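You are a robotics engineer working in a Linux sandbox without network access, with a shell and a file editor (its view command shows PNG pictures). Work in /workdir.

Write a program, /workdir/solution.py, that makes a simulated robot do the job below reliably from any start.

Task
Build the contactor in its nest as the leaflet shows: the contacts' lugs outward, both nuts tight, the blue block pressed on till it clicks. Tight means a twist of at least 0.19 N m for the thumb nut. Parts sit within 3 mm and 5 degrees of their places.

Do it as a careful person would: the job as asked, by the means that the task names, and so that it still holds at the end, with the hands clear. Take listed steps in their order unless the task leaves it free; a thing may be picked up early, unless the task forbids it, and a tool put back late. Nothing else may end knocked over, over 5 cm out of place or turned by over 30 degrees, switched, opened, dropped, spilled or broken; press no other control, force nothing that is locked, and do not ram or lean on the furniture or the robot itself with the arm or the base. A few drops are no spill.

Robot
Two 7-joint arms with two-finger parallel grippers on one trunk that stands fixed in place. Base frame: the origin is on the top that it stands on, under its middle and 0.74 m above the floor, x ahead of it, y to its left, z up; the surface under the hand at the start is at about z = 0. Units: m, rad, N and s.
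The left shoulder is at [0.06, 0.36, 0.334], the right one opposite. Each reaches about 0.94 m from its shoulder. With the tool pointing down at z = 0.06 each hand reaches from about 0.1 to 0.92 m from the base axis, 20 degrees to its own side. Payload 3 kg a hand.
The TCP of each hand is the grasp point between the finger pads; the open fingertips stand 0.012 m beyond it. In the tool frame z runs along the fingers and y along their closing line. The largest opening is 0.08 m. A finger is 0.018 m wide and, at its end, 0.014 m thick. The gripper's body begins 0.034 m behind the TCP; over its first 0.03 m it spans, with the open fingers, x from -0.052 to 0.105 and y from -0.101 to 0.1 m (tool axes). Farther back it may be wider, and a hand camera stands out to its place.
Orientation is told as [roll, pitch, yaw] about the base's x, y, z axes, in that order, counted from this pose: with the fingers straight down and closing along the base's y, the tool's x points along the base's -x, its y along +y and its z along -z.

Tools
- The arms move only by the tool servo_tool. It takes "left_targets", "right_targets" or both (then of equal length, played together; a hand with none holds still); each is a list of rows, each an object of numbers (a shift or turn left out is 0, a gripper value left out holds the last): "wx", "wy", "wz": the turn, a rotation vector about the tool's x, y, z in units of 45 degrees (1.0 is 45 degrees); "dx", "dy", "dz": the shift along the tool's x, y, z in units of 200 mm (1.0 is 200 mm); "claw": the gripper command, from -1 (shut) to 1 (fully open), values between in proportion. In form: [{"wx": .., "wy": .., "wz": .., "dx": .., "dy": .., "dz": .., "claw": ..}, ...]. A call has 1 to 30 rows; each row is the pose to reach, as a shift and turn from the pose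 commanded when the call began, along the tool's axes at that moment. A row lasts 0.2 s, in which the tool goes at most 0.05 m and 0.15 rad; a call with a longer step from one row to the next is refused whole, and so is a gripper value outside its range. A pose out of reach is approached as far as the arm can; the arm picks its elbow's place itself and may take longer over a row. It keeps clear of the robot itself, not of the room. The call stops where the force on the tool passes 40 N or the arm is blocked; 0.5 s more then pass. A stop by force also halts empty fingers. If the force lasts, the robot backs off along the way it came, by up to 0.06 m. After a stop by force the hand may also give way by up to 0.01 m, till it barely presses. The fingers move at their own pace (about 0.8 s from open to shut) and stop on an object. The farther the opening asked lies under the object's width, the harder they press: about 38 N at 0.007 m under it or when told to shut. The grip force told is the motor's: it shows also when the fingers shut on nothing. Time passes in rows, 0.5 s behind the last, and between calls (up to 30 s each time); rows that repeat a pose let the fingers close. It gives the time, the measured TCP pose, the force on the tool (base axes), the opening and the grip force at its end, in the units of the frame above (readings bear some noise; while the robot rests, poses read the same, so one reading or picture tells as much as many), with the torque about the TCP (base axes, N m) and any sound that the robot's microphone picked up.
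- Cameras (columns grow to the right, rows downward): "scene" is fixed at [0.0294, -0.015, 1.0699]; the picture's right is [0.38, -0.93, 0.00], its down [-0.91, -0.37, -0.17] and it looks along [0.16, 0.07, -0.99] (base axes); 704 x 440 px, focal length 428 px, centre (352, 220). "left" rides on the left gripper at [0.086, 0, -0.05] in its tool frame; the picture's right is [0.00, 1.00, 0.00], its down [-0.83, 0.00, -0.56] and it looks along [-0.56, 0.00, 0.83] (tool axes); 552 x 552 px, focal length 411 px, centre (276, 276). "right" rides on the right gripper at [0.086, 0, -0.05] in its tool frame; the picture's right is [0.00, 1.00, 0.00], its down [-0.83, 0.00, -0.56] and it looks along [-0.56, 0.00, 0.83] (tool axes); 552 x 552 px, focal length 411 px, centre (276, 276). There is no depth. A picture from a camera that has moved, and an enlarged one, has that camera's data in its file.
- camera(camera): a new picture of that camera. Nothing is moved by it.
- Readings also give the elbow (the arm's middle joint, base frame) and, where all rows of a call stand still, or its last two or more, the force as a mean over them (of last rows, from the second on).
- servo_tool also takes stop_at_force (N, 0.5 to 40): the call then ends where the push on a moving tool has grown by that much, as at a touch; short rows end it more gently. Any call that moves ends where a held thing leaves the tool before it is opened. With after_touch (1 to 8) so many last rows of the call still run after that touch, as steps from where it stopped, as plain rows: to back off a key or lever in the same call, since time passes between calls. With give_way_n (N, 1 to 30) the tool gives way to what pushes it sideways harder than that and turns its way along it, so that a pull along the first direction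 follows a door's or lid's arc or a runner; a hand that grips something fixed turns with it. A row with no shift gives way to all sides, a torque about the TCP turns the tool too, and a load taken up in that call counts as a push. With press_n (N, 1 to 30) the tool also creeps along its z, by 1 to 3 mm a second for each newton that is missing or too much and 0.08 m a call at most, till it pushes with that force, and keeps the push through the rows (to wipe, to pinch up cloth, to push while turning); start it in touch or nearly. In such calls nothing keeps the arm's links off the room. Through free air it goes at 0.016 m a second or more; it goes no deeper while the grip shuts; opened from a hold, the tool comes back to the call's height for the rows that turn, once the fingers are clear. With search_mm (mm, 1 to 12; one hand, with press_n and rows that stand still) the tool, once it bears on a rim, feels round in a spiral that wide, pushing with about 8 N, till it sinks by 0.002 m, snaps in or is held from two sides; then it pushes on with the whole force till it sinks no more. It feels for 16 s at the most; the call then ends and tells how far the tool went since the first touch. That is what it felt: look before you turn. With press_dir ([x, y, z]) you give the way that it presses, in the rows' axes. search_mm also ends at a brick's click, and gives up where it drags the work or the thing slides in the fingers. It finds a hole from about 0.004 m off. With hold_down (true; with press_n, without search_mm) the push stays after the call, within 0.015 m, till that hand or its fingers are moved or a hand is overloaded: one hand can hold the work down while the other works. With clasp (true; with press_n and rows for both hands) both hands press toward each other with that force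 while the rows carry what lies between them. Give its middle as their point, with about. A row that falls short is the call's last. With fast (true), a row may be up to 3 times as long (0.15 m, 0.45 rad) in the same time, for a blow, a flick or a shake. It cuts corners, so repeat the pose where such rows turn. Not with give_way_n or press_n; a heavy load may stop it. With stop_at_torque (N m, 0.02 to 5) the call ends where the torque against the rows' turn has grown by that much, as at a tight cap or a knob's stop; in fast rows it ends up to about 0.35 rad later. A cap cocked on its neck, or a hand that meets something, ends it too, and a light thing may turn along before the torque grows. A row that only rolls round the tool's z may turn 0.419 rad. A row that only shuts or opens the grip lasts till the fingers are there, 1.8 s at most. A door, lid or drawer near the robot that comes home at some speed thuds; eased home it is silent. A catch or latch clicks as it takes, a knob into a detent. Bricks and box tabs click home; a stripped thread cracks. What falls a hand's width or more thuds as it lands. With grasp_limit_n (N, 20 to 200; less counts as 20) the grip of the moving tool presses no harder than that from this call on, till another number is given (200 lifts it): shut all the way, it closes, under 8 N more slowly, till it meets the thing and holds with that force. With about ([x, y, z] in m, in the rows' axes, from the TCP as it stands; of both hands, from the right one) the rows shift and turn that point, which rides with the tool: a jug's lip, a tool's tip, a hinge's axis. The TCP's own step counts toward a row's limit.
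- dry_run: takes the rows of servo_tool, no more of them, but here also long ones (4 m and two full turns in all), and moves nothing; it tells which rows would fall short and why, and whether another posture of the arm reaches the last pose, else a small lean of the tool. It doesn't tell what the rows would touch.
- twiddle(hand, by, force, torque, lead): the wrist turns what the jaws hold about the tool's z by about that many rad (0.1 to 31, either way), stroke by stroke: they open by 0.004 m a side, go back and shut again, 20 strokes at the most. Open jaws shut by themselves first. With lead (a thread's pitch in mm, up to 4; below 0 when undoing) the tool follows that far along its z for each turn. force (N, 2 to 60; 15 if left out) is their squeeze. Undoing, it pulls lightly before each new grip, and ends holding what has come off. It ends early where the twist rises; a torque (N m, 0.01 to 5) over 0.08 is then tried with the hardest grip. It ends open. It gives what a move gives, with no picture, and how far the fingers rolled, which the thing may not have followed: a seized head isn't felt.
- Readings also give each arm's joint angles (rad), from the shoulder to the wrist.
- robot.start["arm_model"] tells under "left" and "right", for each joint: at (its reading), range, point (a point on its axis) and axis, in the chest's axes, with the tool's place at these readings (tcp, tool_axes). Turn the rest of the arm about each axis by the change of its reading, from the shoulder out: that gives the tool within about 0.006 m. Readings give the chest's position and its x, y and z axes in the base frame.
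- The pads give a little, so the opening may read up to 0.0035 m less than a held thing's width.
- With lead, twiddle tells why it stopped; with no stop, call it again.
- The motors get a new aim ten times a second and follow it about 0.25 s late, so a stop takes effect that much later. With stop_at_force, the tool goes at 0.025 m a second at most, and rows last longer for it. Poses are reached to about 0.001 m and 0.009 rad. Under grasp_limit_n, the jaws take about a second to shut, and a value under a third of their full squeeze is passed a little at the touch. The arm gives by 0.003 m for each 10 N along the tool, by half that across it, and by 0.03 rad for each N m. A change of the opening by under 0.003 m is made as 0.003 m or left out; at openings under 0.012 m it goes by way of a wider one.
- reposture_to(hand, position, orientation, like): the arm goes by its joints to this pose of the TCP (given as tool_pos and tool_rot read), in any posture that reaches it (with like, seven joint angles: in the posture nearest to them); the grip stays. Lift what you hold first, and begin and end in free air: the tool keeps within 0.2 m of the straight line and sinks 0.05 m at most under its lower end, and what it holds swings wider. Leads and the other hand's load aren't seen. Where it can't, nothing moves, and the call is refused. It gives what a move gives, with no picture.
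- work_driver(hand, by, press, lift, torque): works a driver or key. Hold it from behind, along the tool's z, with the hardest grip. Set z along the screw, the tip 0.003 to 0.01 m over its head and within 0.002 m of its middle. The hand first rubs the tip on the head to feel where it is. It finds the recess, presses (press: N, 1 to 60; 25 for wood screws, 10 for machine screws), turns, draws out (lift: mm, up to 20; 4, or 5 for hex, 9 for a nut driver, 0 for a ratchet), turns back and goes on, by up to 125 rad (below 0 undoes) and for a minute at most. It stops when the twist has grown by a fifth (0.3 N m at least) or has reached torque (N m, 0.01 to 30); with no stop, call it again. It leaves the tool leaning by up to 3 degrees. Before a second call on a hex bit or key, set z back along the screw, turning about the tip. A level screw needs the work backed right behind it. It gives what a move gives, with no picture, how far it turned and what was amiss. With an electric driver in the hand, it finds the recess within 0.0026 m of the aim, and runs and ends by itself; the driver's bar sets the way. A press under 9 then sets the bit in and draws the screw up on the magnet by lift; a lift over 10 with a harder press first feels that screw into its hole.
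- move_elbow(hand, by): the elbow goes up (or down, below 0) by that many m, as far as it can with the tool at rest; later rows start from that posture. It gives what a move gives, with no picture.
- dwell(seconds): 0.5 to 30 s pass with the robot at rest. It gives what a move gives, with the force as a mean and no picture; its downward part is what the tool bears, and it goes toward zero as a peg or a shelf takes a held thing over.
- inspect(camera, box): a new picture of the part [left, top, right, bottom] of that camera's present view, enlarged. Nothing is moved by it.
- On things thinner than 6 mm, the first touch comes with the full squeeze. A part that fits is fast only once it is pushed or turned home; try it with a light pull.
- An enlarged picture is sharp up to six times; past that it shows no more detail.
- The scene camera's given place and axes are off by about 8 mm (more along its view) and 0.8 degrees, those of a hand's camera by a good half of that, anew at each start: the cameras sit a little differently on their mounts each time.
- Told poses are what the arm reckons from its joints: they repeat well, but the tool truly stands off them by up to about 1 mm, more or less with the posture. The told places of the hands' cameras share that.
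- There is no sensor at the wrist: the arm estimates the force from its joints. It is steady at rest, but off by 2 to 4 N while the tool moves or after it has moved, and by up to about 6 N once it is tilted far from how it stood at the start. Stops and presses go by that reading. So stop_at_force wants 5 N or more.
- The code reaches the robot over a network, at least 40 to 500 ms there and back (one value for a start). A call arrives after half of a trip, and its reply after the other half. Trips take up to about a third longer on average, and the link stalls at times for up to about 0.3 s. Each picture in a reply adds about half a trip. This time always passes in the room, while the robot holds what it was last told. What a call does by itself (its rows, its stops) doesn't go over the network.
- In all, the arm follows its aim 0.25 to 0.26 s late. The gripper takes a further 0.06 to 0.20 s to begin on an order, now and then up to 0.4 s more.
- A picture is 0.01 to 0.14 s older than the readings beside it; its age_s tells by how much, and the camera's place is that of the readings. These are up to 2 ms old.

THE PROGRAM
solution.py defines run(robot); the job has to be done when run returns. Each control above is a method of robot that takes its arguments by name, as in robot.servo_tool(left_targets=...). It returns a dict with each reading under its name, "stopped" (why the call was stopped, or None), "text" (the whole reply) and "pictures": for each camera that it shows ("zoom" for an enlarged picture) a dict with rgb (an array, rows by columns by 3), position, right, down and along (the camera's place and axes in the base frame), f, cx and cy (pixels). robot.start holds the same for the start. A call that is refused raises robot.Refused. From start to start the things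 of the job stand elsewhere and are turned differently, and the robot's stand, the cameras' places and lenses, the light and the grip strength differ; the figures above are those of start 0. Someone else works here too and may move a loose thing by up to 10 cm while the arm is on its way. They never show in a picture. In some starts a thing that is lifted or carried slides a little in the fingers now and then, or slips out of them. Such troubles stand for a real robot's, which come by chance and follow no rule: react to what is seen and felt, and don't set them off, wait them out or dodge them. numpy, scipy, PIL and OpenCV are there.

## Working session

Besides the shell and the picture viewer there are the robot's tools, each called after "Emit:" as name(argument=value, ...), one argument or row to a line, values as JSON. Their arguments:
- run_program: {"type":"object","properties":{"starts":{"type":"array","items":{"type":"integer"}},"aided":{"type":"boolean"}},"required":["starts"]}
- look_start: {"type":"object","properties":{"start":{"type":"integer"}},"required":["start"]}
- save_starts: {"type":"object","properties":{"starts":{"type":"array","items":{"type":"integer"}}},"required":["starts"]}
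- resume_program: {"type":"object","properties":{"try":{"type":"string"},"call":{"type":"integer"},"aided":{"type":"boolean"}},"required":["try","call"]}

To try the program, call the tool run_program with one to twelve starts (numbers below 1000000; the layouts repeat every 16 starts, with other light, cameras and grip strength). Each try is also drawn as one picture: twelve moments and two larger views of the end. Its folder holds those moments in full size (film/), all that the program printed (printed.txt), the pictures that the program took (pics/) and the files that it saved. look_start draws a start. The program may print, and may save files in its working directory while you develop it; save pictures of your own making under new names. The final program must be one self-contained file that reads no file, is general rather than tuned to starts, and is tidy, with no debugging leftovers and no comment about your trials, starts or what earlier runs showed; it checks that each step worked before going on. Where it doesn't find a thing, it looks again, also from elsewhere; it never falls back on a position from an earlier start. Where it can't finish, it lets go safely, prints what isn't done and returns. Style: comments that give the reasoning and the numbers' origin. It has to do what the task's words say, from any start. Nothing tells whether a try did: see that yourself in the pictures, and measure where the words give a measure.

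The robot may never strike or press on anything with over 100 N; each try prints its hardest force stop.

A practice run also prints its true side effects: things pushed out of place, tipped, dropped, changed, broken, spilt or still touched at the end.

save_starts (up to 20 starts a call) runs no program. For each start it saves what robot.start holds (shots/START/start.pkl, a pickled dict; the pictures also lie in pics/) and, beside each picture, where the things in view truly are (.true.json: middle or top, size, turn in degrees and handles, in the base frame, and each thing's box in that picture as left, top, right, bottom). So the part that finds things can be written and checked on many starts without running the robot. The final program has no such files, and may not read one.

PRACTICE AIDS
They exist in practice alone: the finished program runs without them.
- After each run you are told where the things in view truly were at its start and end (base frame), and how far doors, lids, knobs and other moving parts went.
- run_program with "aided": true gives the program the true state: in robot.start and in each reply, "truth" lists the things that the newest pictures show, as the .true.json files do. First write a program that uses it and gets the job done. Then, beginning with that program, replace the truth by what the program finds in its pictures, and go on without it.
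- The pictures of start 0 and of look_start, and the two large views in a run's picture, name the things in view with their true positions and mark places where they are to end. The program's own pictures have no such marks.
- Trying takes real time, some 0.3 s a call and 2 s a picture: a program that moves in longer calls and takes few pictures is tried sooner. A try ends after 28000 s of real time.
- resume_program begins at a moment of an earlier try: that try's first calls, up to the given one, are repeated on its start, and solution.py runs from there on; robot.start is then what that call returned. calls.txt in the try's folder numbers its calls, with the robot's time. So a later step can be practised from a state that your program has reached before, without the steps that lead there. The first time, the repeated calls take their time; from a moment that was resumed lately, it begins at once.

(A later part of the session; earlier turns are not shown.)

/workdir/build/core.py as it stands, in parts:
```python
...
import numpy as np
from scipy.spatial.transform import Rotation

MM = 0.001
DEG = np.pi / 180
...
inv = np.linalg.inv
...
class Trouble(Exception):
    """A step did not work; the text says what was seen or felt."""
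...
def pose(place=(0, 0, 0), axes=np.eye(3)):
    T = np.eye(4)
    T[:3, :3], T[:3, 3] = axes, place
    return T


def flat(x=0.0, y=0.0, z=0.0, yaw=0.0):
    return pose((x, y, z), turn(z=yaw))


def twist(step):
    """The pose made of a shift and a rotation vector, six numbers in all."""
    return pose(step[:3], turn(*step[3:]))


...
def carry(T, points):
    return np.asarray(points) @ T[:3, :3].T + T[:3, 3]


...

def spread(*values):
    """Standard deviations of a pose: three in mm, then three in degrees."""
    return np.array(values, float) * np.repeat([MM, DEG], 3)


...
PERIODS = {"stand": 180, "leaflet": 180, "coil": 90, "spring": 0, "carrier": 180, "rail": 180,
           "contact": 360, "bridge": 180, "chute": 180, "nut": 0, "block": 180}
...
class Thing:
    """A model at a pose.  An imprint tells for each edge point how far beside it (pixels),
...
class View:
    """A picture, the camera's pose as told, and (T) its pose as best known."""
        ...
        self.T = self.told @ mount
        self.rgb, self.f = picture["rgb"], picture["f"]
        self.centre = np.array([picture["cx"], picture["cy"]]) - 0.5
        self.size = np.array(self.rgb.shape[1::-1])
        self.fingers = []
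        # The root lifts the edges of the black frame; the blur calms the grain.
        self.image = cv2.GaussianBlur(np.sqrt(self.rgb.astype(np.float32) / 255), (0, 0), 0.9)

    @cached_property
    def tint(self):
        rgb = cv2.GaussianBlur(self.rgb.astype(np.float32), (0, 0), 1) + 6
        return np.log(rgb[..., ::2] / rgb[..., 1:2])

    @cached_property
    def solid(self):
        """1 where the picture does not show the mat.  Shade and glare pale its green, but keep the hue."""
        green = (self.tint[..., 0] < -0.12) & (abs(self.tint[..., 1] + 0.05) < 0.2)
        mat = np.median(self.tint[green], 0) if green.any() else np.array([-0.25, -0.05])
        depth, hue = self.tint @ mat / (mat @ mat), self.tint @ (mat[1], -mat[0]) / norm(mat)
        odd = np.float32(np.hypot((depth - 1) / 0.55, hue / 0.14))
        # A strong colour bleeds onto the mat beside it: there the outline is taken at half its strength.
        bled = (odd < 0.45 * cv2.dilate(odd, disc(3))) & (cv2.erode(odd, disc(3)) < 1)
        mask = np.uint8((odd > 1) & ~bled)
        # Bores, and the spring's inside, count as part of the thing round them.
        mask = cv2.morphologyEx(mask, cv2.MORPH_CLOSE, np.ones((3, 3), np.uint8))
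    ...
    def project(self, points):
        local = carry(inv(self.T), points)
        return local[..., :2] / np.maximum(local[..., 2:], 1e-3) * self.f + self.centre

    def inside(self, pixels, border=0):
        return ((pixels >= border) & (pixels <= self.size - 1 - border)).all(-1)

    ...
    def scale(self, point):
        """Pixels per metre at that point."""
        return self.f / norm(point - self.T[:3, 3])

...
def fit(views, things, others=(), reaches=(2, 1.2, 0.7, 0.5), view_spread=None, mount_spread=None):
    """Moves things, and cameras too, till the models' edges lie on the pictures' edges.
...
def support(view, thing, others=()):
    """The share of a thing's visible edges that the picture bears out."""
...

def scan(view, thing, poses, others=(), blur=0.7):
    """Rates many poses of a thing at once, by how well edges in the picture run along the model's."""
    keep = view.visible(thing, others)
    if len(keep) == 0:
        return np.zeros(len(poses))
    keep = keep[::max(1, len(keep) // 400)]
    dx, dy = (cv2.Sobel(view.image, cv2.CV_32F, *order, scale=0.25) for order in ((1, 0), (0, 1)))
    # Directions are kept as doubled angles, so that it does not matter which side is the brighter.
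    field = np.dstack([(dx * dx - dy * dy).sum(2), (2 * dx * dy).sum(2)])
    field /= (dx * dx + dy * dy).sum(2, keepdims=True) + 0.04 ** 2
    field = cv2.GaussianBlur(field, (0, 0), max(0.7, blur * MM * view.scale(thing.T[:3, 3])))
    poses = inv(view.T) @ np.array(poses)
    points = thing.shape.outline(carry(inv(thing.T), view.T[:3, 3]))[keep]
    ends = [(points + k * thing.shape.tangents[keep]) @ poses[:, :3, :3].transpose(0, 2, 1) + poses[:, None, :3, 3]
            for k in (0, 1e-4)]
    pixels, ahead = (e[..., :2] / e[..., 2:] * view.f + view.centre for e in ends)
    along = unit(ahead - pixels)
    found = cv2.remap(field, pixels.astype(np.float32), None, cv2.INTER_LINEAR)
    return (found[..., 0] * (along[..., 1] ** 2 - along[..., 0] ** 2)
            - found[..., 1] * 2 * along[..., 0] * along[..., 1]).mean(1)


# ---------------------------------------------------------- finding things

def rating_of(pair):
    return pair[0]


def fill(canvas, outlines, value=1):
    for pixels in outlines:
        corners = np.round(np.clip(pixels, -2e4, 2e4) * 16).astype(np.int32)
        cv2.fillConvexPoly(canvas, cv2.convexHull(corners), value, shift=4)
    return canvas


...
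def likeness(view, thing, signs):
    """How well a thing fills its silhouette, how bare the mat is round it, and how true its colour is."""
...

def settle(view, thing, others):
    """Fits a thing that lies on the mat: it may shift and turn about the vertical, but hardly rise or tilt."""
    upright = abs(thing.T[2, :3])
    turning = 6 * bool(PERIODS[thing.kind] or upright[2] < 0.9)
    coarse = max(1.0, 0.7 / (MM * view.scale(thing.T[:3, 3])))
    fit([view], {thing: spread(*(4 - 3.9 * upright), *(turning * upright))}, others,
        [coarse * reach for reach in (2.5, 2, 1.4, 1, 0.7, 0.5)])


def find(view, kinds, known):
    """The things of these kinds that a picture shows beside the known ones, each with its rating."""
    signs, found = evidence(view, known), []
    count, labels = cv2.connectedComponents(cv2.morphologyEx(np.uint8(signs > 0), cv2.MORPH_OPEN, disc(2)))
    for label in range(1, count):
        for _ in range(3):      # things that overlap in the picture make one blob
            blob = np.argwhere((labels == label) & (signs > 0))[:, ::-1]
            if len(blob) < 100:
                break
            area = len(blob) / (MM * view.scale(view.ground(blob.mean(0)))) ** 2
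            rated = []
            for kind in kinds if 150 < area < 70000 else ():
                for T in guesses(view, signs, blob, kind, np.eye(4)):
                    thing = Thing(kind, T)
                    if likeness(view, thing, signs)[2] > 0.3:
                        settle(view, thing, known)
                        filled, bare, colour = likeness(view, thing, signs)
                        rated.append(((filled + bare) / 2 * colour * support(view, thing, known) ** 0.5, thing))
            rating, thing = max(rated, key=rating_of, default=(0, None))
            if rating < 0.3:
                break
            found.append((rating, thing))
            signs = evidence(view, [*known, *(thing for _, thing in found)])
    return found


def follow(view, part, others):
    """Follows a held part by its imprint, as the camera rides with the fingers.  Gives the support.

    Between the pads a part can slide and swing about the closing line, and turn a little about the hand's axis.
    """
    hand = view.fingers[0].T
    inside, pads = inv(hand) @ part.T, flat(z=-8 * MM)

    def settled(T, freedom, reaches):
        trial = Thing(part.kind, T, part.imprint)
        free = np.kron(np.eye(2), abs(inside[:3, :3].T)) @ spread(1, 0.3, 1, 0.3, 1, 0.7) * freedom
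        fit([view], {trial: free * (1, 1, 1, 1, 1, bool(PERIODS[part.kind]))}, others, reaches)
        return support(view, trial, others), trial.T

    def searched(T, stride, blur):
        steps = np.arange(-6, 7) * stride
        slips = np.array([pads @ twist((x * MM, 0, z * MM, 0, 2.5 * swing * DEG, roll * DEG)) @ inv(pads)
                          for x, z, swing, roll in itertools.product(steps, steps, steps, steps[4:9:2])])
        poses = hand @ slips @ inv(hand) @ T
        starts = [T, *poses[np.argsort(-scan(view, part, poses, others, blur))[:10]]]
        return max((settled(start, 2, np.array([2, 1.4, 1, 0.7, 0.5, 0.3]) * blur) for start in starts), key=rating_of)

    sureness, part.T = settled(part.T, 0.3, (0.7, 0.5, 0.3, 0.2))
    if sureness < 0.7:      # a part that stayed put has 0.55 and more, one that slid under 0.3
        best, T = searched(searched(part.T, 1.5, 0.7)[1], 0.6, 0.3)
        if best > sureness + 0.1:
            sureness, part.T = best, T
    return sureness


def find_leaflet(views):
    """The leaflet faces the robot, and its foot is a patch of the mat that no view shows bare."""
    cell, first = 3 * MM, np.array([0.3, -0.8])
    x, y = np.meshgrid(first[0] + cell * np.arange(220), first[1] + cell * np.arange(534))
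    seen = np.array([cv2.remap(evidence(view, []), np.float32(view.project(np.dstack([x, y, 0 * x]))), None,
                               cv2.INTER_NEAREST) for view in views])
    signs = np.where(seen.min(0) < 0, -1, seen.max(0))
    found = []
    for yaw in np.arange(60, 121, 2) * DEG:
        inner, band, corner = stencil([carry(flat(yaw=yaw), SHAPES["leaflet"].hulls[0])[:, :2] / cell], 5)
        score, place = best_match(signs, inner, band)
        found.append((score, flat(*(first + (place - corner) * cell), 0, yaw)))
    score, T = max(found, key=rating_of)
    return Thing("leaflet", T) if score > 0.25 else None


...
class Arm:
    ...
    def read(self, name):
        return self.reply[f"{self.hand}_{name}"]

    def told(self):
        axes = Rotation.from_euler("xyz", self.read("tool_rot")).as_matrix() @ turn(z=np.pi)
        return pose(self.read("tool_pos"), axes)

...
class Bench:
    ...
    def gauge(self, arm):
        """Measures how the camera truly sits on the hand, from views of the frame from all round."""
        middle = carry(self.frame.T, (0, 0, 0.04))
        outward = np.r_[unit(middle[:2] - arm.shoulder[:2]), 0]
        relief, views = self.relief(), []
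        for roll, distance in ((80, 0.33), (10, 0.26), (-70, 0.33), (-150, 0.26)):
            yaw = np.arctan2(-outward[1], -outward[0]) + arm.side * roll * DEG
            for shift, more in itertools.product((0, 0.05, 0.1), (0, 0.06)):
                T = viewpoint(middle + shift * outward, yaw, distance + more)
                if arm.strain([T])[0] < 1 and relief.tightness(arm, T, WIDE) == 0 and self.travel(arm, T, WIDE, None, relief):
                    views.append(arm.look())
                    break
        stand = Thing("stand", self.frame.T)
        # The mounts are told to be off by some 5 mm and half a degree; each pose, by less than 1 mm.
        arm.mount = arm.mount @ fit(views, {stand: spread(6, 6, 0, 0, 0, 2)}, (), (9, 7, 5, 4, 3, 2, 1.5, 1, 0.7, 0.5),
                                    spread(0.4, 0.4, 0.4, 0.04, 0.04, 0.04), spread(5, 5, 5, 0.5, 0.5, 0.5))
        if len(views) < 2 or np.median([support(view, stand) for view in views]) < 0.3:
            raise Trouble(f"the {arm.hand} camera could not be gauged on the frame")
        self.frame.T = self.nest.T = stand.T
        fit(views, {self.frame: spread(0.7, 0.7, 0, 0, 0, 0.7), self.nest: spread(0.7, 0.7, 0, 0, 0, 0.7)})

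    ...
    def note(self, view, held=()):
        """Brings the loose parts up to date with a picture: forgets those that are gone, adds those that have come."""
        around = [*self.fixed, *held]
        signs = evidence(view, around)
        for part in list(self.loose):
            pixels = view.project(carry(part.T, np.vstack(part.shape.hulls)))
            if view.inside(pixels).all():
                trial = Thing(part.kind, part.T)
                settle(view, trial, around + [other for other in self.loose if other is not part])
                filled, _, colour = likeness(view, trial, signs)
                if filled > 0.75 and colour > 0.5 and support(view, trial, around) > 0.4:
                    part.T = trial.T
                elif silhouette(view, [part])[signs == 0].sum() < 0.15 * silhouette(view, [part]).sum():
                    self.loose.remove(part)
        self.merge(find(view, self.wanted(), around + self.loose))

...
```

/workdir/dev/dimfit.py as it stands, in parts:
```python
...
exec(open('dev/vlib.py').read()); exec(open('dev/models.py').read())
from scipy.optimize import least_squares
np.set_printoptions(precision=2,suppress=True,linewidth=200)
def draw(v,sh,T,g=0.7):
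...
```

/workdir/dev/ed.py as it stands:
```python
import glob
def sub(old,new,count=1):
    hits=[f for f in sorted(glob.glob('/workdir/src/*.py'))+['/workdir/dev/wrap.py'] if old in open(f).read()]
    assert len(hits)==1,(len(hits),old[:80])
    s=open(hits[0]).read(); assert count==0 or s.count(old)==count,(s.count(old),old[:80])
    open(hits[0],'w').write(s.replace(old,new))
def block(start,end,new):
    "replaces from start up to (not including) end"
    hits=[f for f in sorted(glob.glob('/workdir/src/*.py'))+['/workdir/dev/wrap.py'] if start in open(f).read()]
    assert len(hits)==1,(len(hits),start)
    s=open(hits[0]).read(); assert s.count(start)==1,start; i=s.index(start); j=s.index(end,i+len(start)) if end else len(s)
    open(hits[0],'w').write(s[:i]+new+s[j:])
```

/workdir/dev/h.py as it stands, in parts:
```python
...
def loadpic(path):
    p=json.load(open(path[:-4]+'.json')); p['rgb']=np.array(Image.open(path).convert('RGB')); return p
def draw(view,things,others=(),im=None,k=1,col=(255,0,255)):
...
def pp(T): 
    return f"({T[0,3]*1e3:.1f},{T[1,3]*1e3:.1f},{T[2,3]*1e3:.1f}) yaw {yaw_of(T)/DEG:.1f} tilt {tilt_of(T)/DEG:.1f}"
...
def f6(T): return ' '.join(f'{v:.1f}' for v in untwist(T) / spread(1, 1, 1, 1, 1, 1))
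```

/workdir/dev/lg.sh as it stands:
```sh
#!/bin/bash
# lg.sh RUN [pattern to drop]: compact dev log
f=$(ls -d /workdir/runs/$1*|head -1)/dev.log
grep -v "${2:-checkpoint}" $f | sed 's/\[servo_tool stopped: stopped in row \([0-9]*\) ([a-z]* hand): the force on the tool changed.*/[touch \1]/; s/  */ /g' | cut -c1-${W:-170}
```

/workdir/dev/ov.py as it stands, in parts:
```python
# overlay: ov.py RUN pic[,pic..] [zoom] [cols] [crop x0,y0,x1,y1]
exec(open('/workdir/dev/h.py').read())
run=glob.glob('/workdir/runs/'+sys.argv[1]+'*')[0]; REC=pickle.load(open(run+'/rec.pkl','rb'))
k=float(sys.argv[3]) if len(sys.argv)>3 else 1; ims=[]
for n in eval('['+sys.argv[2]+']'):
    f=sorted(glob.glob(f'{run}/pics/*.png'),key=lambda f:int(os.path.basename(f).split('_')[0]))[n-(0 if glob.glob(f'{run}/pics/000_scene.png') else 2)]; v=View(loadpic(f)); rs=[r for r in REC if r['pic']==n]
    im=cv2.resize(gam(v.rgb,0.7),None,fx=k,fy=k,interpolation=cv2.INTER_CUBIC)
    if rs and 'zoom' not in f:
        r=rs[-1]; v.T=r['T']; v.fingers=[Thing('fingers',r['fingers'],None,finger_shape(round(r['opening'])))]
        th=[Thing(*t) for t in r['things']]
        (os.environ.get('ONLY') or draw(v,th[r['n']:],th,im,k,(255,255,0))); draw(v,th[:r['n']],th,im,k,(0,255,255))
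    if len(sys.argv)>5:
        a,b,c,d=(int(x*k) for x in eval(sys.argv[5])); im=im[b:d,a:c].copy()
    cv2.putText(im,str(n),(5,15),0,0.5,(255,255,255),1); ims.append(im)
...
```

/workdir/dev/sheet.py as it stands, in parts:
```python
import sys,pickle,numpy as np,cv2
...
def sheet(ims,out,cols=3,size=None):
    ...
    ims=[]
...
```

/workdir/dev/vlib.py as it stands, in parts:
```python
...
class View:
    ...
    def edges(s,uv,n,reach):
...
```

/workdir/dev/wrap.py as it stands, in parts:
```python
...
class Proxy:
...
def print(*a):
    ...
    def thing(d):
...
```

```bash
cd /workdir; W=140 dev/lg.sh 016_start0 | tail -48 | head -30; echo; W=140 dev/lg.sh 016_start2 | grep -v "   held\| off \|touch" | cut -c1-140 | head -70 | awk '!/\[dry\]/ || n++<3'; W=140 dev/lg.sh 016_start2 | tail -32 | head -20
```

```text
 74 held 0.8 -0.1 0.5 0.4 0.3 1.3 sup 0.93 open 20.3 pic 30
 76 [touch 5]
 84 PICK contact right (301,14,-0) 18d w 20.8 hand (305,1,14) -72d -> MAT (380,-20,0) 30d drop 0
 91 took 0.0 0.1 -0.0 -0.1 0.1 1.0 z 0.1 sup 0.68 open 20.5 pic 33
 95 held -0.1 0.1 -0.1 -0.1 0.1 1.0 sup 0.98 open 20.5 pic 34
 101 PICK coil right (301,320,0) 77d w 42 hand (302,326,34) 77d -> (0,0,12) 180d drop 0.0
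 108 took 0.8 0.1 -0.5 0.2 0.0 0.6 z 0.5 sup 0.44 open 41.6 pic 37
 113 held 1.0 0.0 -0.4 0.2 -0.1 0.6 sup 0.70 open 41.6 pic 38
 113 off 0.9 -0.3 48.5 0.2 -0.4 0.3 frame sup 0.66 F [0.7, 0.3, -0.5]
 115 held 1.1 0.0 -0.3 0.2 -0.2 0.6 sup 0.73 open 41.6 pic 39
 115 off -0.6 0.6 42.4 0.4 0.1 -0.7 frame sup 0.72 F [0.8, 0.0, -0.9]
 117 held 1.2 0.0 -0.3 0.2 -0.2 0.6 sup 0.68 open 41.6 pic 40
 117 off 0.5 0.1 36.5 -0.1 -0.2 -0.2 frame sup 0.73 F [1.6, -0.2, -1.4]
 118 [touch 5]
 119 held 1.2 0.0 -0.2 0.2 -0.2 0.7 sup 0.69 open 41.6 pic 41
 119 off 0.2 0.4 34.3 -0.1 -0.2 -0.3 frame sup 0.74 F [1.7, -0.6, 0.2]
 119 >> the coil stopped 34.4 mm over its seat; lining it up again
 121 held 1.2 0.0 -0.2 0.3 -0.2 0.6 sup 0.69 open 41.6 pic 42
 121 off 0.5 0.1 36.7 -0.1 -0.2 -0.3 frame sup 0.69 F [1.5, -1.0, -2.0]
 122 [touch 4]
 123 held 1.2 0.0 -0.2 0.3 -0.2 0.7 sup 0.69 open 41.6 pic 43
 123 off 0.1 0.4 34.3 -0.1 -0.2 -0.3 frame sup 0.76 F [0.1, -1.1, 0.3]
 123 >> the coil stopped 34.4 mm over its seat; lining it up again
 125 held 1.2 0.0 -0.2 0.3 -0.2 0.6 sup 0.68 open 41.6 pic 44
 125 off 0.7 -0.2 36.7 -0.1 -0.2 -0.3 frame sup 0.70 F [0.6, -0.4, -1.6]
 127 held 1.2 0.0 -0.2 0.3 -0.2 0.6 sup 0.74 open 41.6 pic 45
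 127 off -0.6 0.3 35.7 -0.1 -0.2 0.2 frame sup 0.73 F [1.5, -0.6, -1.5]
 128 [touch 4]
 129 held 1.2 0.0 -0.2 0.3 -0.2 0.6 sup 0.73 open 41.6 pic 46
 129 off -0.9 0.4 34.4 -0.1 -0.2 0.1 frame sup 0.73 F [1.5, -0.7, 0.1]

 43 gauge right 1.1 1.3 -4.9 0.4 -0.3 0.3 frame 303.6 47.0 -0.1 -0.0 -0.0 89.9 nest -0.4 0.0 -0.0 -0.0 0.0 -0.3
 59 gauge left -0.4 2.0 -1.0 0.7 -0.1 -0.1 frame 300.3 48.6 -0.1 -0.0 -0.0 90.1 nest -0.0 -0.0 -0.0 0.0 0.0 0.0
 59 stock leaflet (584,130,0) 98d missing {} 18 [('nut', '(267,-165,-0) -0d'), ('coil', '(418,326,-0) 73d'), ('rail', '(251,203,-0) 166d'), 
 60 PICK coil left (418,326,-0) 73d w 42 hand (413,328,34) 163d -> (0,-0,12) -90d drop 0.0
 68 took 0.4 0.1 0.1 -0.0 -0.3 -0.0 z 0.5 sup 0.94 open 41.7 pic 28
 72 held 0.6 0.1 0.1 -0.1 -0.2 -0.0 sup 0.88 open 41.7 pic 29
 74 held 0.6 0.1 0.1 -0.1 -0.2 -0.1 sup 0.87 open 41.7 pic 30
 76 held 0.6 0.1 0.1 -0.1 -0.2 -0.1 sup 0.87 open 41.7 pic 31
 78 held 0.6 0.1 0.1 -0.1 -0.2 -0.1 sup 0.89 open 41.7 pic 32
 80 held 0.6 0.1 0.1 -0.1 -0.2 -0.1 sup 0.85 open 41.7 pic 33
 83 >> coil sits [-0. -0.3 0.2 -0.2 -0.3 0.1] 0.89
 84 PICK spring left (395,80,0) 0d w 31.6 hand (395,80,16) 20d -> (0,0,40) -60d drop 0.0
 91 took -0.6 0.2 -1.2 0.1 -0.2 -0.0 z -0.3 sup 0.51 open 30.0 pic 36
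 95 held -0.7 0.2 -1.1 0.1 -0.3 -0.0 sup 0.52 open 30.0 pic 37
 97 held -0.7 0.2 -1.1 0.2 -0.3 0.0 sup 0.51 open 30.0 pic 38
 99 held -0.7 0.2 -1.1 0.2 -0.3 0.0 sup 0.51 open 30.0 pic 39
 101 held -0.7 0.2 -1.1 0.2 -0.4 0.0 sup 0.48 open 30.0 pic 40
 103 held -0.7 0.2 -1.1 0.3 -0.4 0.0 sup 0.50 open 30.0 pic 41
 105 held -0.5 0.2 -1.0 0.3 -0.4 0.0 sup 0.59 open 30.0 pic 42
 108 >> spring sits [-0.2 0.4 -0.1 1. -0.8 0. ] 0.58
 112 [dry] row 7, 8, 9, 10, 11 (row 7: the arm would meet the other arm; short by 0.033 m and 0.087 rad; a
 114 PICK carrier right (108,212,0) 100d w 17.8 hand (109,210,30) -80d tilt 15 -> MAT (340,280,0) 90d drop 0
 118 gone carrier (108,212,0) 100d pic 44
 128 new carrier (109,212,0) 100d pic 48
 132 [dry] row 7, 8, 9, 10, 11 (row 7: the arm would meet the other arm; short by 0.034 m and 0.087 rad; a
 134 PICK carrier right (109,212,0) 100d w 17.8 hand (109,210,30) -80d tilt 15 -> MAT (340,280,0) 90d drop 0
 138 gone carrier (109,212,0) 100d pic 49
 148 new carrier (108,212,0) 100d pic 53
 152 [dry] row 7, 8, 9, 10, 11 (row 7: the arm would meet the other arm; short by 0.032 m and 0.07 rad; an
 154 PICK carrier right (108,212,0) 100d w 17.8 hand (109,210,30) -80d tilt 15 -> MAT (320,260,0) 120d drop 0
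 158 gone carrier (108,212,0) 100d pic 54
 168 new carrier (108,212,0) 100d pic 58
 174 PICK carrier right (108,212,0) 100d w 17.8 hand (109,210,30) -80d tilt 15 -> MAT (320,260,0) 120d drop 0
 178 gone carrier (108,212,0) 100d pic 59
 188 new carrier (108,212,0) 100d pic 63
 194 PICK carrier right (108,212,0) 100d w 17.8 hand (109,210,30) -80d tilt 15 -> MAT (340,280,0) 90d drop 0
 198 gone carrier (108,212,0) 100d pic 64
 208 new carrier (109,212,0) 100d pic 68
 214 PICK carrier right (109,212,0) 100d w 17.8 hand (109,210,30) -80d tilt 15 -> MAT (340,280,0) 90d drop 0
 218 gone carrier (109,212,0) 100d pic 69
 228 new carrier (109,212,-0) 100d pic 73
 234 PICK carrier right (109,212,-0) 100d w 17.8 hand (109,210,30) -80d tilt 15 -> MAT (340,280,0) 90d drop 0
 238 gone carrier (109,212,-0) 100d pic 74
 248 new carrier (108,212,0) 100d pic 78
 254 PICK carrier right (108,212,0) 100d w 17.8 hand (109,210,30) -80d tilt 15 -> MAT (320,260,0) 120d drop 0
 258 gone carrier (108,212,0) 100d pic 79
 268 new carrier (108,212,0) 100d pic 83
 274 PICK carrier right (108,212,0) 100d w 17.8 hand (109,210,30) -80d tilt 15 -> MAT (320,260,0) 120d drop 0
 278 gone carrier (108,212,0) 100d pic 84
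 288 new carrier (108,212,0) 100d pic 88
 294 PICK carrier right (108,212,0) 100d w 17.8 hand (109,210,30) -80d tilt 15 -> MAT (320,260,0) 120d drop 0
 298 gone carrier (108,212,0) 100d pic 89
 308 new carrier (108,212,0) 100d pic 93
 314 PICK carrier right (108,212,0) 100d w 17.8 hand (109,210,30) -80d tilt 15 -> MAT (320,260,0) 120d drop 0
 324 took -1.0 1.2 -0.7 -0.1 -0.2 -0.0 z -1.0 sup 0.48 open 17.5 pic 96
 328 held -1.0 1.2 -0.7 -0.1 -0.0 -0.0 sup 0.85 open 17.5 pic 97
 334 PICK carrier right (320,262,-0) 120d w 17.8 hand (320,262,28) -60d -> (0,0,54) 0d drop 0.0
 341 took 0.3 1.1 -0.8 0.1 0.2 -0.4 z -0.5 sup 0.55 open 17.5 pic 100
 345 held -4.6 1.1 -0.5 0.1 -28.1 -0.1 sup 0.52 open 17.5 pic 101
 347 held -3.8 1.2 -2.9 -0.2 -33.8 -0.5 sup 0.65 open 17.5 pic 102
 349 held -4.4 1.1 -3.2 -0.2 -35.5 -0.4 sup 0.65 open 17.5 pic 103
 351 held -4.8 1.4 -2.6 -0.3 -40.0 -0.8 sup 0.62 open 17.5 pic 104
 288 new carrier (108,212,0) 100d pic 88
 292 [dry] row 7, 8, 9, 10, 11 (row 7: the arm would meet the other arm; short by 0.033 m and 0.087 rad; a
 294 PICK carrier right (108,212,0) 100d w 17.8 hand (109,210,30) -80d tilt 15 -> MAT (320,260,0) 120d drop 0
 298 gone carrier (108,212,0) 100d pic 89
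 308 new carrier (108,212,0) 100d pic 93
 312 [dry] row 7, 8, 9, 10, 11 (row 7: the arm would meet the other arm; short by 0.032 m and 0.07 rad; an
 314 PICK carrier right (108,212,0) 100d w 17.8 hand (109,210,30) -80d tilt 15 -> MAT (320,260,0) 120d drop 0
 324 took -1.0 1.2 -0.7 -0.1 -0.2 -0.0 z -1.0 sup 0.48 open 17.5 pic 96
 328 held -1.0 1.2 -0.7 -0.1 -0.0 -0.0 sup 0.85 open 17.5 pic 97
 334 PICK carrier right (320,262,-0) 120d w 17.8 hand (320,262,28) -60d -> (0,0,54) 0d drop 0.0
 341 took 0.3 1.1 -0.8 0.1 0.2 -0.4 z -0.5 sup 0.55 open 17.5 pic 100
 345 held -4.6 1.1 -0.5 0.1 -28.1 -0.1 sup 0.52 open 17.5 pic 101
 345 off -9.4 -1.4 26.1 -0.1 28.3 0.2 frame sup 0.36 F [0.2, 6.2, 0.6]
 347 held -3.8 1.2 -2.9 -0.2 -33.8 -0.5 sup 0.65 open 17.5 pic 102
 347 off -1.1 0.1 10.9 0.3 5.5 -0.0 frame sup 0.14 F [-1.8, 10.7, -2.1]
 349 held -4.4 1.1 -3.2 -0.2 -35.5 -0.4 sup 0.65 open 17.5 pic 103
 349 off -3.4 -1.0 11.9 -0.4 2.0 -0.5 frame sup 0.21 F [-1.2, 12.3, 6.9]
 351 held -4.8 1.4 -2.6 -0.3 -40.0 -0.8 sup 0.62 open 17.5 pic 104
 351 off -5.2 -0.6 11.6 0.2 4.2 -0.3 frame sup 0.17 F [0.4, 5.1, 16.0]
 352 >> File "solution.py", line 1480, in advance
```

```bash
cd /workdir && python3 dev/ov.py 016_start0 36,37,41 1.7 3 "(130,190,420,530)"; cp view/a.png view/b.png; python3 dev/ov.py 016_start2 44,96,100,101,102,104 0.9 3
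```

```text
(no output)
```

View /workdir/view/b.png

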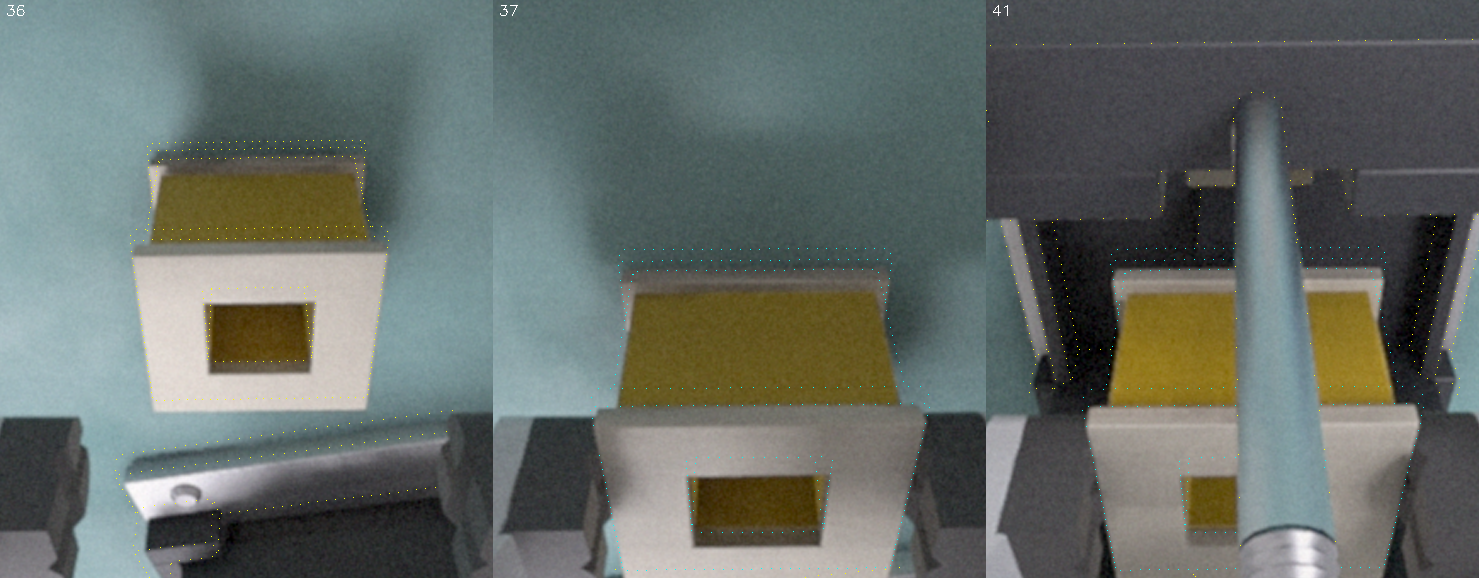

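View /workdir/view/a.png

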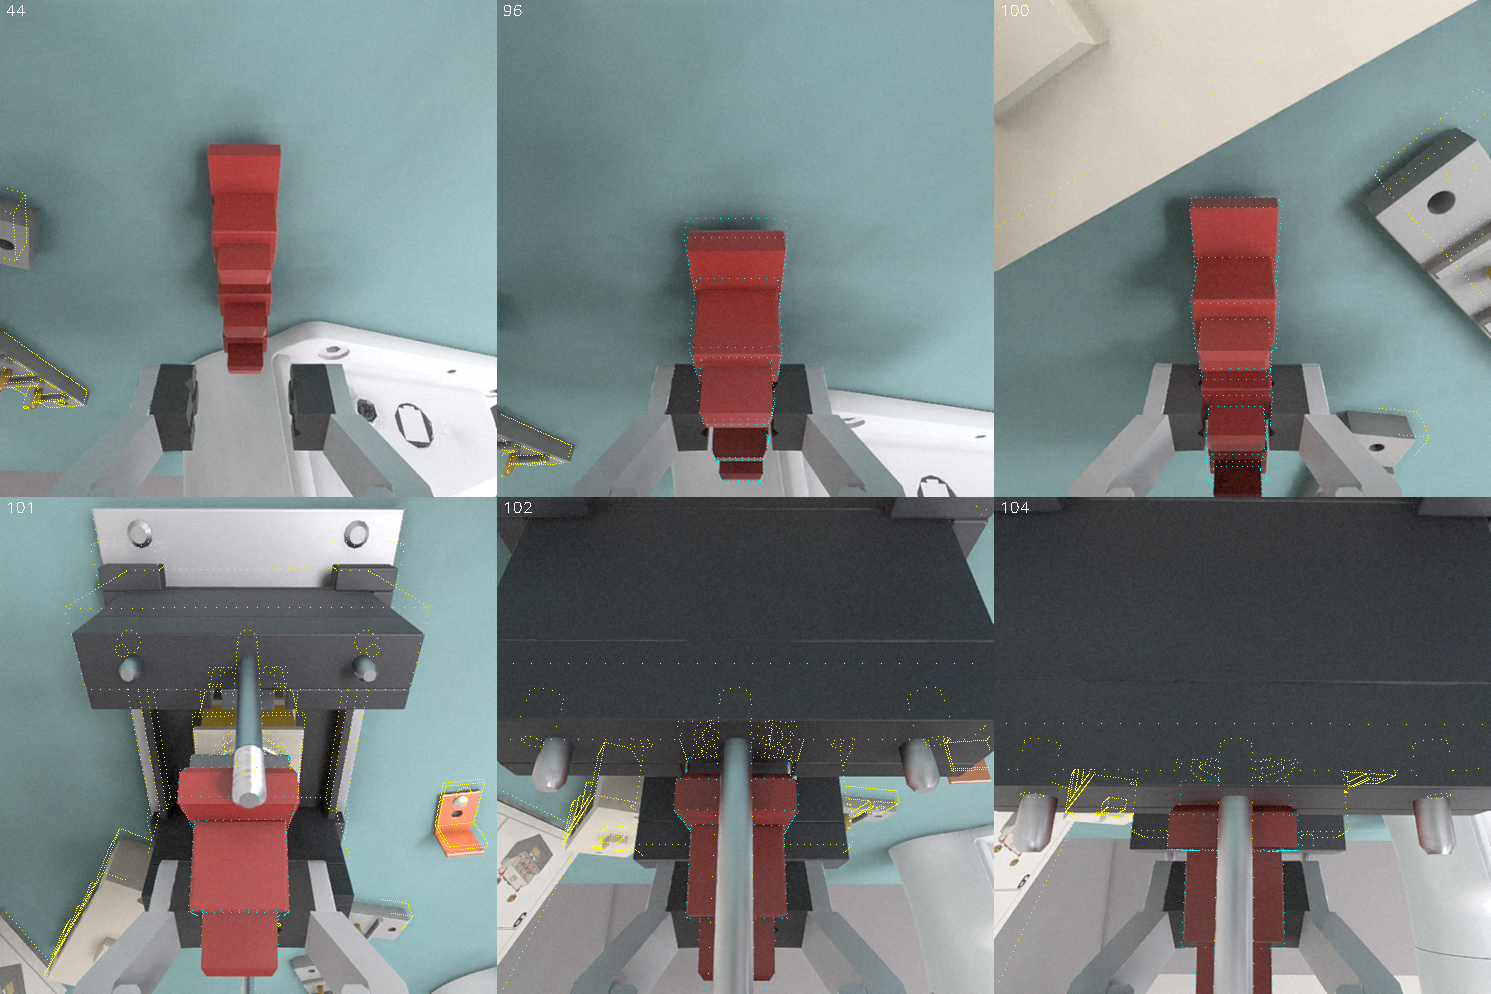

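```bash
cd /workdir && grep -h gauge runs/016*/dev.log runs/011*/dev.log; ls runs/016_start2/pics | grep png | head -30 | tr '\n' ' '; echo; ls runs/016_start0/pics | grep png | head -30 | tr '\n' ' '; cat > dev/t_gauge.py <<'EOF'
exec(open('/workdir/dev/h.py').read())
run=glob.glob('/workdir/runs/'+sys.argv[1]+'*')[0]; hand=sys.argv[2]
L=[l.split() for l in open(run+'/dev.log') if 'gauge' in l]; l=[x for x in L if x[2]==hand][0]
mount=twist(np.array(l[3:9],float)*spread(1,1,1,1,1,1)); F=twist(np.array(l[10:16],float)*spread(1,1,1,1,1,1))
fs=sorted(glob.glob(f'{run}/pics/*.png'),key=lambda f:int(os.path.basename(f).split('_')[0]))[3:]
fs=[f for f in fs if 'zoom' not in f][:8]; fs=[f for f in fs if hand in f][:4]
st=Thing('stand',F); ims=[]
for f in fs:
    v=View(loadpic(f),mount); print(f[-14:],v.f,pp(v.T),round(support(v,st),2))
    c=v.project(carry(F,(0,0,0.04))).astype(int); im=draw(v,[st],k=1.5); x,y=np.clip((c*1.5).astype(int)-210,0,828-420); ims.append(im[y:y+420,x:x+420])
sheet(ims,'/workdir/view/a.png',4)
EOF
python3 dev/t_gauge.py 016_start2 right
```

```text
  43 gauge right -3.5 -6.1 0.3 -0.3 0.5 -0.3 frame 299.8 150.8 -0.2 0.0 -0.0 90.8 nest 0.1 -0.0 -0.0 0.0 0.0 -0.1
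  59 gauge left 4.1 4.0 -5.6 -0.3 -0.2 0.2 frame 300.3 151.8 -0.2 0.0 -0.0 90.0 nest 0.0 -0.2 -0.0 0.0 0.0 0.0
  43 gauge right 1.1 1.3 -4.9 0.4 -0.3 0.3 frame 303.6 47.0 -0.1 -0.0 -0.0 89.9 nest -0.4 0.0 -0.0 -0.0 0.0 -0.3
  59 gauge left -0.4 2.0 -1.0 0.7 -0.1 -0.1 frame 300.3 48.6 -0.1 -0.0 -0.0 90.1 nest -0.0 -0.0 -0.0 0.0 0.0 0.0
  43 gauge right 1.2 -1.9 1.7 -0.1 -0.0 -0.0 frame 299.9 49.7 -0.2 -0.0 -0.0 89.8 nest 0.0 0.2 -0.0 0.0 0.0 -0.0
  59 gauge left 0.4 -0.7 -2.4 0.0 0.2 -0.2 frame 300.8 48.7 -0.2 -0.0 -0.0 90.0 nest -0.1 -0.0 -0.0 0.0 0.0 0.0
000_left.png 000_right.png 000_scene.png 008_zoom.png 009_zoom.png 010_zoom.png 011_zoom.png 015_zoom.png 016_zoom.png 017_zoom.png 018_zoom.png 025_zoom.png 026_zoom.png 027_zoom.png 028_zoom.png 032_zoom.png 033_zoom.png 034_zoom.png 035_zoom.png 039_right.png 042_right.png 046_right.png 049_right.png 058_left.png 061_left.png 065_left.png 068_left.png 075_left.png 079_left.png 084_left.png 
000_left.png 000_right.png 000_scene.png 008_zoom.png 009_zoom.png 011_zoom.png 012_zoom.png 016_zoom.png 017_zoom.png 018_zoom.png 019_zoom.png 027_zoom.png 028_zoom.png 029_zoom.png 030_zoom.png 034_zoom.png 035_zoom.png 036_zoom.png 037_zoom.png 041_right.png 044_right.png 048_right.png 052_right.png 063_left.png 066_left.png 070_left.png 074_left.png 081_left.png 083_left.png 088_left.png /039_right.png 411.3 (129.3,110.5,319.0) yaw 68.3 tilt 146.6 0.33
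/042_right.png 411.3 (204.7,-67.8,260.5) yaw 138.3 tilt 146.4 0.24
/046_right.png 411.3 (418.7,-103.9,317.5) yaw -141.9 tilt 146.0 0.25
/049_right.png 411.3 (432.3,113.1,260.4) yaw -61.5 tilt 146.2 0.15
```

View /workdir/view/a.png

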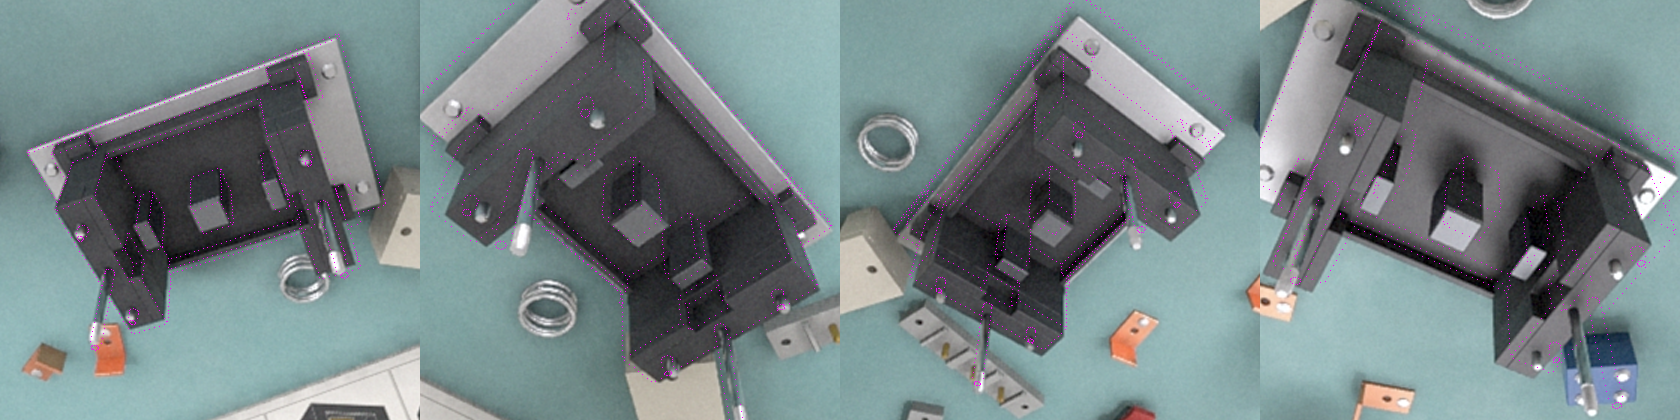

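```bash
cd /workdir && cat > dev/t.py <<'EOF'
exec(open('/workdir/dev/ed.py').read())
sub('''from scipy.spatial''','''from scipy.optimize import least_squares
from scipy.spatial''')
sub('''    @cached_property
    def solid(self):''','''    @cached_property
    def grain(self):
        """The edges' directions, as doubled angles, so that it does not matter which side is the brighter."""
        dx, dy = (cv2.Sobel(self.image, cv2.CV_32F, *order, scale=0.25) for order in ((1, 0), (0, 1)))
        field = np.dstack([(dx * dx - dy * dy).sum(2), (2 * dx * dy).sum(2)])
        return field / ((dx * dx + dy * dy).sum(2, keepdims=True) + 0.04 ** 2)

    @cached_property
    def solid(self):''')
block('''    dx, dy = (cv2.Sobel(view.image''','''    poses = inv(view.T) @ np.array(poses)''','''    field = cv2.GaussianBlur(view.grain, (0, 0), max(0.7, blur * MM * view.scale(thing.T[:3, 3])))
''')
sub('''def scan(view, thing, poses, others=(), blur=0.7):''','''def scan(view, thing, poses, others, blur):''')
sub('''            - found[..., 1] * 2 * along[..., 0] * along[..., 1]).mean(1)
''','''            - found[..., 1] * 2 * along[..., 0] * along[..., 1]).mean(1)


def best_fit(view, thing, poses, freedom, others, blur, count=5):
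    """Fits a thing from where it is and from the most promising of many poses; gives the best support and pose.

    One fit alone may latch on to the wrong one of several parallel edges.  blur is half the poses' spacing, in mm.
    """
    rated = []
    for T in [thing.T, *poses[np.argsort(-scan(view, thing, poses, others, blur))[:count]]]:
        trial = Thing(thing.kind, T, thing.imprint)
        fit([view], {trial: freedom}, others, np.array([2, 1.4, 1, 0.7, 0.5, 0.4]) * blur)
        rated.append((support(view, trial, others), trial.T))
    return max(rated, key=rating_of)
''')
sub('''def spread(*values):''','''def lattice(*steps):
    """The poses made of all combinations of these shifts (mm) and turns (degrees), along and about x, y and z."""
    values = np.array(list(itertools.product(*(np.atleast_1d(step) for step in steps)))) * np.repeat([MM, DEG], 3)
    poses = np.tile(np.eye(4), (len(values), 1, 1))
    poses[:, :3, :3], poses[:, :3, 3] = Rotation.from_rotvec(values[:, 3:]).as_matrix(), values[:, :3]
    return poses


def span(count, stride):
    return np.arange(-count, count + 1) * stride


def spread(*values):''')
block('''def settle(view, thing, others):''','''def find(view, kinds, known):''','''def settle(view, thing, others, play=2):
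    """Fits a thing that lies on the mat, within play steps of 1.5 mm; it may turn, but hardly rise or tilt."""
    upright = abs(thing.T[2, :3])
    turning = bool(PERIODS[thing.kind] or upright[2] < 0.9)
    blur = max(0.75, 0.8 / (MM * view.scale(thing.T[:3, 3])))
    steps, place = span(play, 2 * blur), pose(thing.T[:3, 3])
    poses = place @ lattice(steps, steps, 0, 0, 0, span(turning, 3)) @ inv(place) @ thing.T
    sureness, thing.T = best_fit(view, thing, poses, spread(*(3 - 2.9 * upright), *(5 * turning * upright)), others, blur,
                                 play - 1)
    return sureness


''')
sub('''                        settle(view, thing, known)
                        filled, bare, colour = likeness(view, thing, signs)
                        rated.append(((filled + bare) / 2 * colour * support(view, thing, known) ** 0.5, thing))
''','''                        sureness = settle(view, thing, known)
                        filled, bare, colour = likeness(view, thing, signs)
                        rated.append(((filled + bare) / 2 * colour * sureness ** 0.5, thing))
''')
block('''    def settled(T, freedom, reaches):''','''def find_leaflet''','''    freedom = np.kron(np.eye(2), abs(inside[:3, :3].T)) @ spread(2, 0.6, 2, 0.6, 2, 1.4)
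    freedom[5] *= bool(PERIODS[part.kind])
    fit([view], {part: 0.15 * freedom}, others, (0.7, 0.5, 0.3, 0.2))
    sureness, trial = support(view, part, others), Thing(part.kind, part.T, part.imprint)
    if sureness < 0.7:      # a part that stayed put has 0.55 and more, one that slid under 0.3
        for stride in (1.5, 0.6):
            slips = lattice(span(6, stride), 0, span(6, stride), 0, span(6, 2.5 * stride), span(1, 2 * stride))
            best, trial.T = best_fit(view, trial, pads @ slips @ inv(pads) @ trial.T, freedom, others, stride / 2, 10)
        if best > sureness + 0.1:
            sureness, part.T = best, trial.T
    return sureness


''')
sub('''    inside, pads = inv(hand) @ part.T, flat(z=-8 * MM)

''','''    inside, pads = inv(hand) @ part.T, hand @ flat(z=-8 * MM)
''')
sub('''                settle(view, trial, around + [other for other in self.loose if other is not part])
''','''                sureness = settle(view, trial, around + [other for other in self.loose if other is not part], 5)
''')
sub("colour > 0.5 and support(view, trial, around) > 0.4:","colour > 0.5 and sureness > 0.4:")
block('''        stand = Thing("stand", self.frame.T)
''','''        self.frame.T = self.nest.T = stand.T''','''        stand = Thing("stand", self.frame.T)
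        mount, sureness = calibrated(views, stand)
        if sureness < 0.45:
            raise Trouble(f"the {arm.hand} camera could not be gauged on the frame")
        arm.mount = arm.mount @ mount
''')
sub('''

def find_leaflet(views):''','''

def sighted(view, thing, others=()):
    """Where a big thing shows in a picture whose camera may be up to 18 mm off; gives the support too."""
    poses = view.T @ lattice(span(9, 2), span(9, 2), 0, 0, 0, 0) @ inv(view.T) @ thing.T
    return best_fit(view, thing, poses, spread(4, 4, 4, 0.5, 0.5, 1), others, 1.3)


def calibrated(views, stand):
    """Corrects views of the stand, and its pose; gives the camera mount's correction and the poorest view's support."""
    corners = np.array(list(itertools.product(*zip(stand.shape.low, stand.shape.high))))
    sightings = [(view, view.project(carry(T, corners))) for view in views for sure, T in [sighted(view, stand)] if sure > 0.4]
    if len(sightings) < 2:
        return np.eye(4), 0.0
    # The mounts are told to be off by some 5 mm and half a degree; each pose, by less than 1 mm.
    mount_spread, stand_spread = spread(5, 5, 5, 0.5, 0.5, 0.5), spread(10, 10, 0, 0, 0, 3)

    def misses(values):
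        mount, T = twist(values[:6] * mount_spread), stand.T @ twist(values[6:] * stand_spread)
        return np.concatenate([values] + [(view.project(carry(view.T @ inv(view.T @ mount) @ T, corners)) - pixels).ravel() / 2
                                          for view, pixels in sightings])

    values = least_squares(misses, np.zeros(12), loss="soft_l1").x
    mount, stand.T = twist(values[:6] * mount_spread), stand.T @ twist(values[6:] * stand_spread)
    for view in views:
        view.T = view.T @ mount
    mount = mount @ fit(views, {stand: stand_spread}, (), (2, 1.5, 1.2, 1, 0.7, 0.5),
                        spread(0.4, 0.4, 0.4, 0.04, 0.04, 0.04), mount_spread)
    return mount, min(support(view, stand) for view in views)


def find_leaflet(views):''')
EOF
python3 dev/t.py; cat > dev/t_gauge.py <<'EOF'
exec(open('/workdir/dev/h.py').read())
rng=np.random.default_rng(1)
for name in sys.argv[1:]:
  run=glob.glob('/workdir/runs/'+name+'*')[0]
  for hand in ('right','left'):
    L=[l.split() for l in open(run+'/dev.log') if 'gauge' in l]; l=[x for x in L if x[2]==hand][0]
    F=twist(np.array(l[10:16],float)*spread(1,1,0,0,0,1))
    fs=sorted(glob.glob(f'{run}/pics/*.png'),key=lambda f:int(os.path.basename(f).split('_')[0]))[3:]
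    fs=[f for f in fs if 'zoom' not in f][:8]; fs=[f for f in fs if hand in f][:4]
    for rep in range(2):
        st=Thing('stand',F@twist(rng.uniform(-1,1,6)*spread(7,7,0,0,0,1.5))); vs=[View(loadpic(f)) for f in fs]; t0=time.process_time()
        m,s=calibrated(vs,st)
        print(name,hand,f6(m),'|',pp(st.T),[round(support(v,st),2) for v in vs],[f6(inv(v.told@m)@v.T)[:14] for v in vs],'%.1fs'%(time.process_time()-t0))
EOF
python3 dev/t_gauge.py 016_start0 016_start2 011
```

```text
016_start0 right -2.6 -6.8 -0.5 -0.2 0.2 0.2 | (301.3,150.5,0.0) yaw 90.3 tilt 0.0 [0.65, 0.66, 0.67, 0.72] ['-0.0 0.0 0.3 0', '0.1 -0.0 -0.1 ', '0.0 0.2 -0.4 -', '-0.1 -0.2 0.2 '] 1.0s
016_start0 right -2.6 -6.8 -0.5 -0.2 0.2 0.2 | (301.3,150.5,0.0) yaw 90.3 tilt 0.0 [0.65, 0.66, 0.67, 0.72] ['-0.0 0.0 0.3 0', '0.1 -0.0 -0.1 ', '0.0 0.2 -0.4 -', '-0.1 -0.2 0.2 '] 0.9s
016_start0 left 4.6 4.1 -5.8 -0.3 -0.4 0.4 | (300.4,151.8,-0.0) yaw 89.8 tilt 0.0 [0.74, 0.79, 0.79, 0.77] ['0.1 -0.1 -0.1 ', '0.0 0.1 0.2 0.', '-0.0 0.1 -0.3 ', '-0.0 -0.1 0.1 '] 0.9s
016_start0 left 4.6 4.1 -5.8 -0.3 -0.4 0.4 | (300.4,151.8,-0.0) yaw 89.8 tilt 0.0 [0.74, 0.79, 0.79, 0.77] ['0.0 -0.1 -0.1 ', '0.0 0.1 0.2 0.', '-0.1 0.1 -0.3 ', '-0.0 -0.1 0.1 '] 0.9s
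016_start2 right 1.7 -1.8 -12.9 0.3 0.0 -0.1 | (299.1,50.1,-0.0) yaw 90.1 tilt 0.0 [0.8, 0.76, 0.75, 0.79] ['0.1 -0.1 0.2 0', '0.0 -0.0 -0.2 ', '-0.2 0.2 -0.3 ', '0.1 -0.1 0.3 0'] 0.9s
016_start2 right 2.0 -1.8 -12.9 0.3 -0.0 -0.0 | (299.1,50.1,-0.0) yaw 90.0 tilt 0.0 [0.8, 0.76, 0.75, 0.79] ['0.1 -0.1 0.2 0', '-0.0 -0.0 -0.2', '-0.1 0.2 -0.3 ', '0.0 -0.1 0.3 0'] 0.8s
016_start2 left -0.5 2.1 -1.1 0.7 -0.1 -0.2 | (300.3,48.6,-0.0) yaw 90.1 tilt 0.0 [0.79, 0.81, 0.82, 0.78] ['0.2 0.1 0.1 0.', '-0.2 -0.1 0.2 ', '-0.1 0.1 -0.3 ', '0.1 -0.1 -0.1 '] 0.9s
016_start2 left -0.5 2.1 -1.1 0.7 -0.1 -0.2 | (300.3,48.6,-0.0) yaw 90.1 tilt 0.0 [0.79, 0.81, 0.82, 0.78] ['0.2 0.1 0.1 0.', '-0.2 -0.1 0.2 ', '-0.1 0.1 -0.3 ', '0.1 -0.1 -0.1 '] 0.8s
011 right 1.0 -1.8 1.5 -0.1 0.0 -0.1 | (299.9,49.7,-0.0) yaw 89.8 tilt 0.0 [0.8, 0.78, 0.73, 0.76] ['0.1 -0.0 0.3 0', '0.1 -0.1 -0.3 ', '-0.1 0.2 -0.3 ', '-0.0 -0.1 0.3 '] 0.8s
011 right 1.1 -1.8 1.5 -0.1 0.0 -0.1 | (299.9,49.7,-0.0) yaw 89.8 tilt 0.0 [0.8, 0.78, 0.73, 0.76] ['0.1 -0.0 0.3 0', '0.1 -0.1 -0.3 ', '-0.1 0.2 -0.3 ', '-0.0 -0.1 0.3 '] 0.7s
011 left 0.1 -0.6 -2.6 0.0 0.2 -0.2 | (300.8,48.7,-0.0) yaw 90.1 tilt 0.0 [0.79, 0.79, 0.81, 0.77] ['0.2 0.1 -0.0 -', '-0.2 -0.1 0.2 ', '-0.0 -0.0 -0.2', '0.1 -0.1 -0.0 '] 0.9s
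011 left 0.1 -0.6 -2.6 0.0 0.2 -0.3 | (300.8,48.7,-0.0) yaw 90.1 tilt 0.0 [0.79, 0.79, 0.81, 0.77] ['0.2 0.1 -0.0 -', '-0.2 -0.1 0.2 ', '-0.0 -0.0 -0.2', '0.1 -0.1 -0.0 '] 0.7s
```

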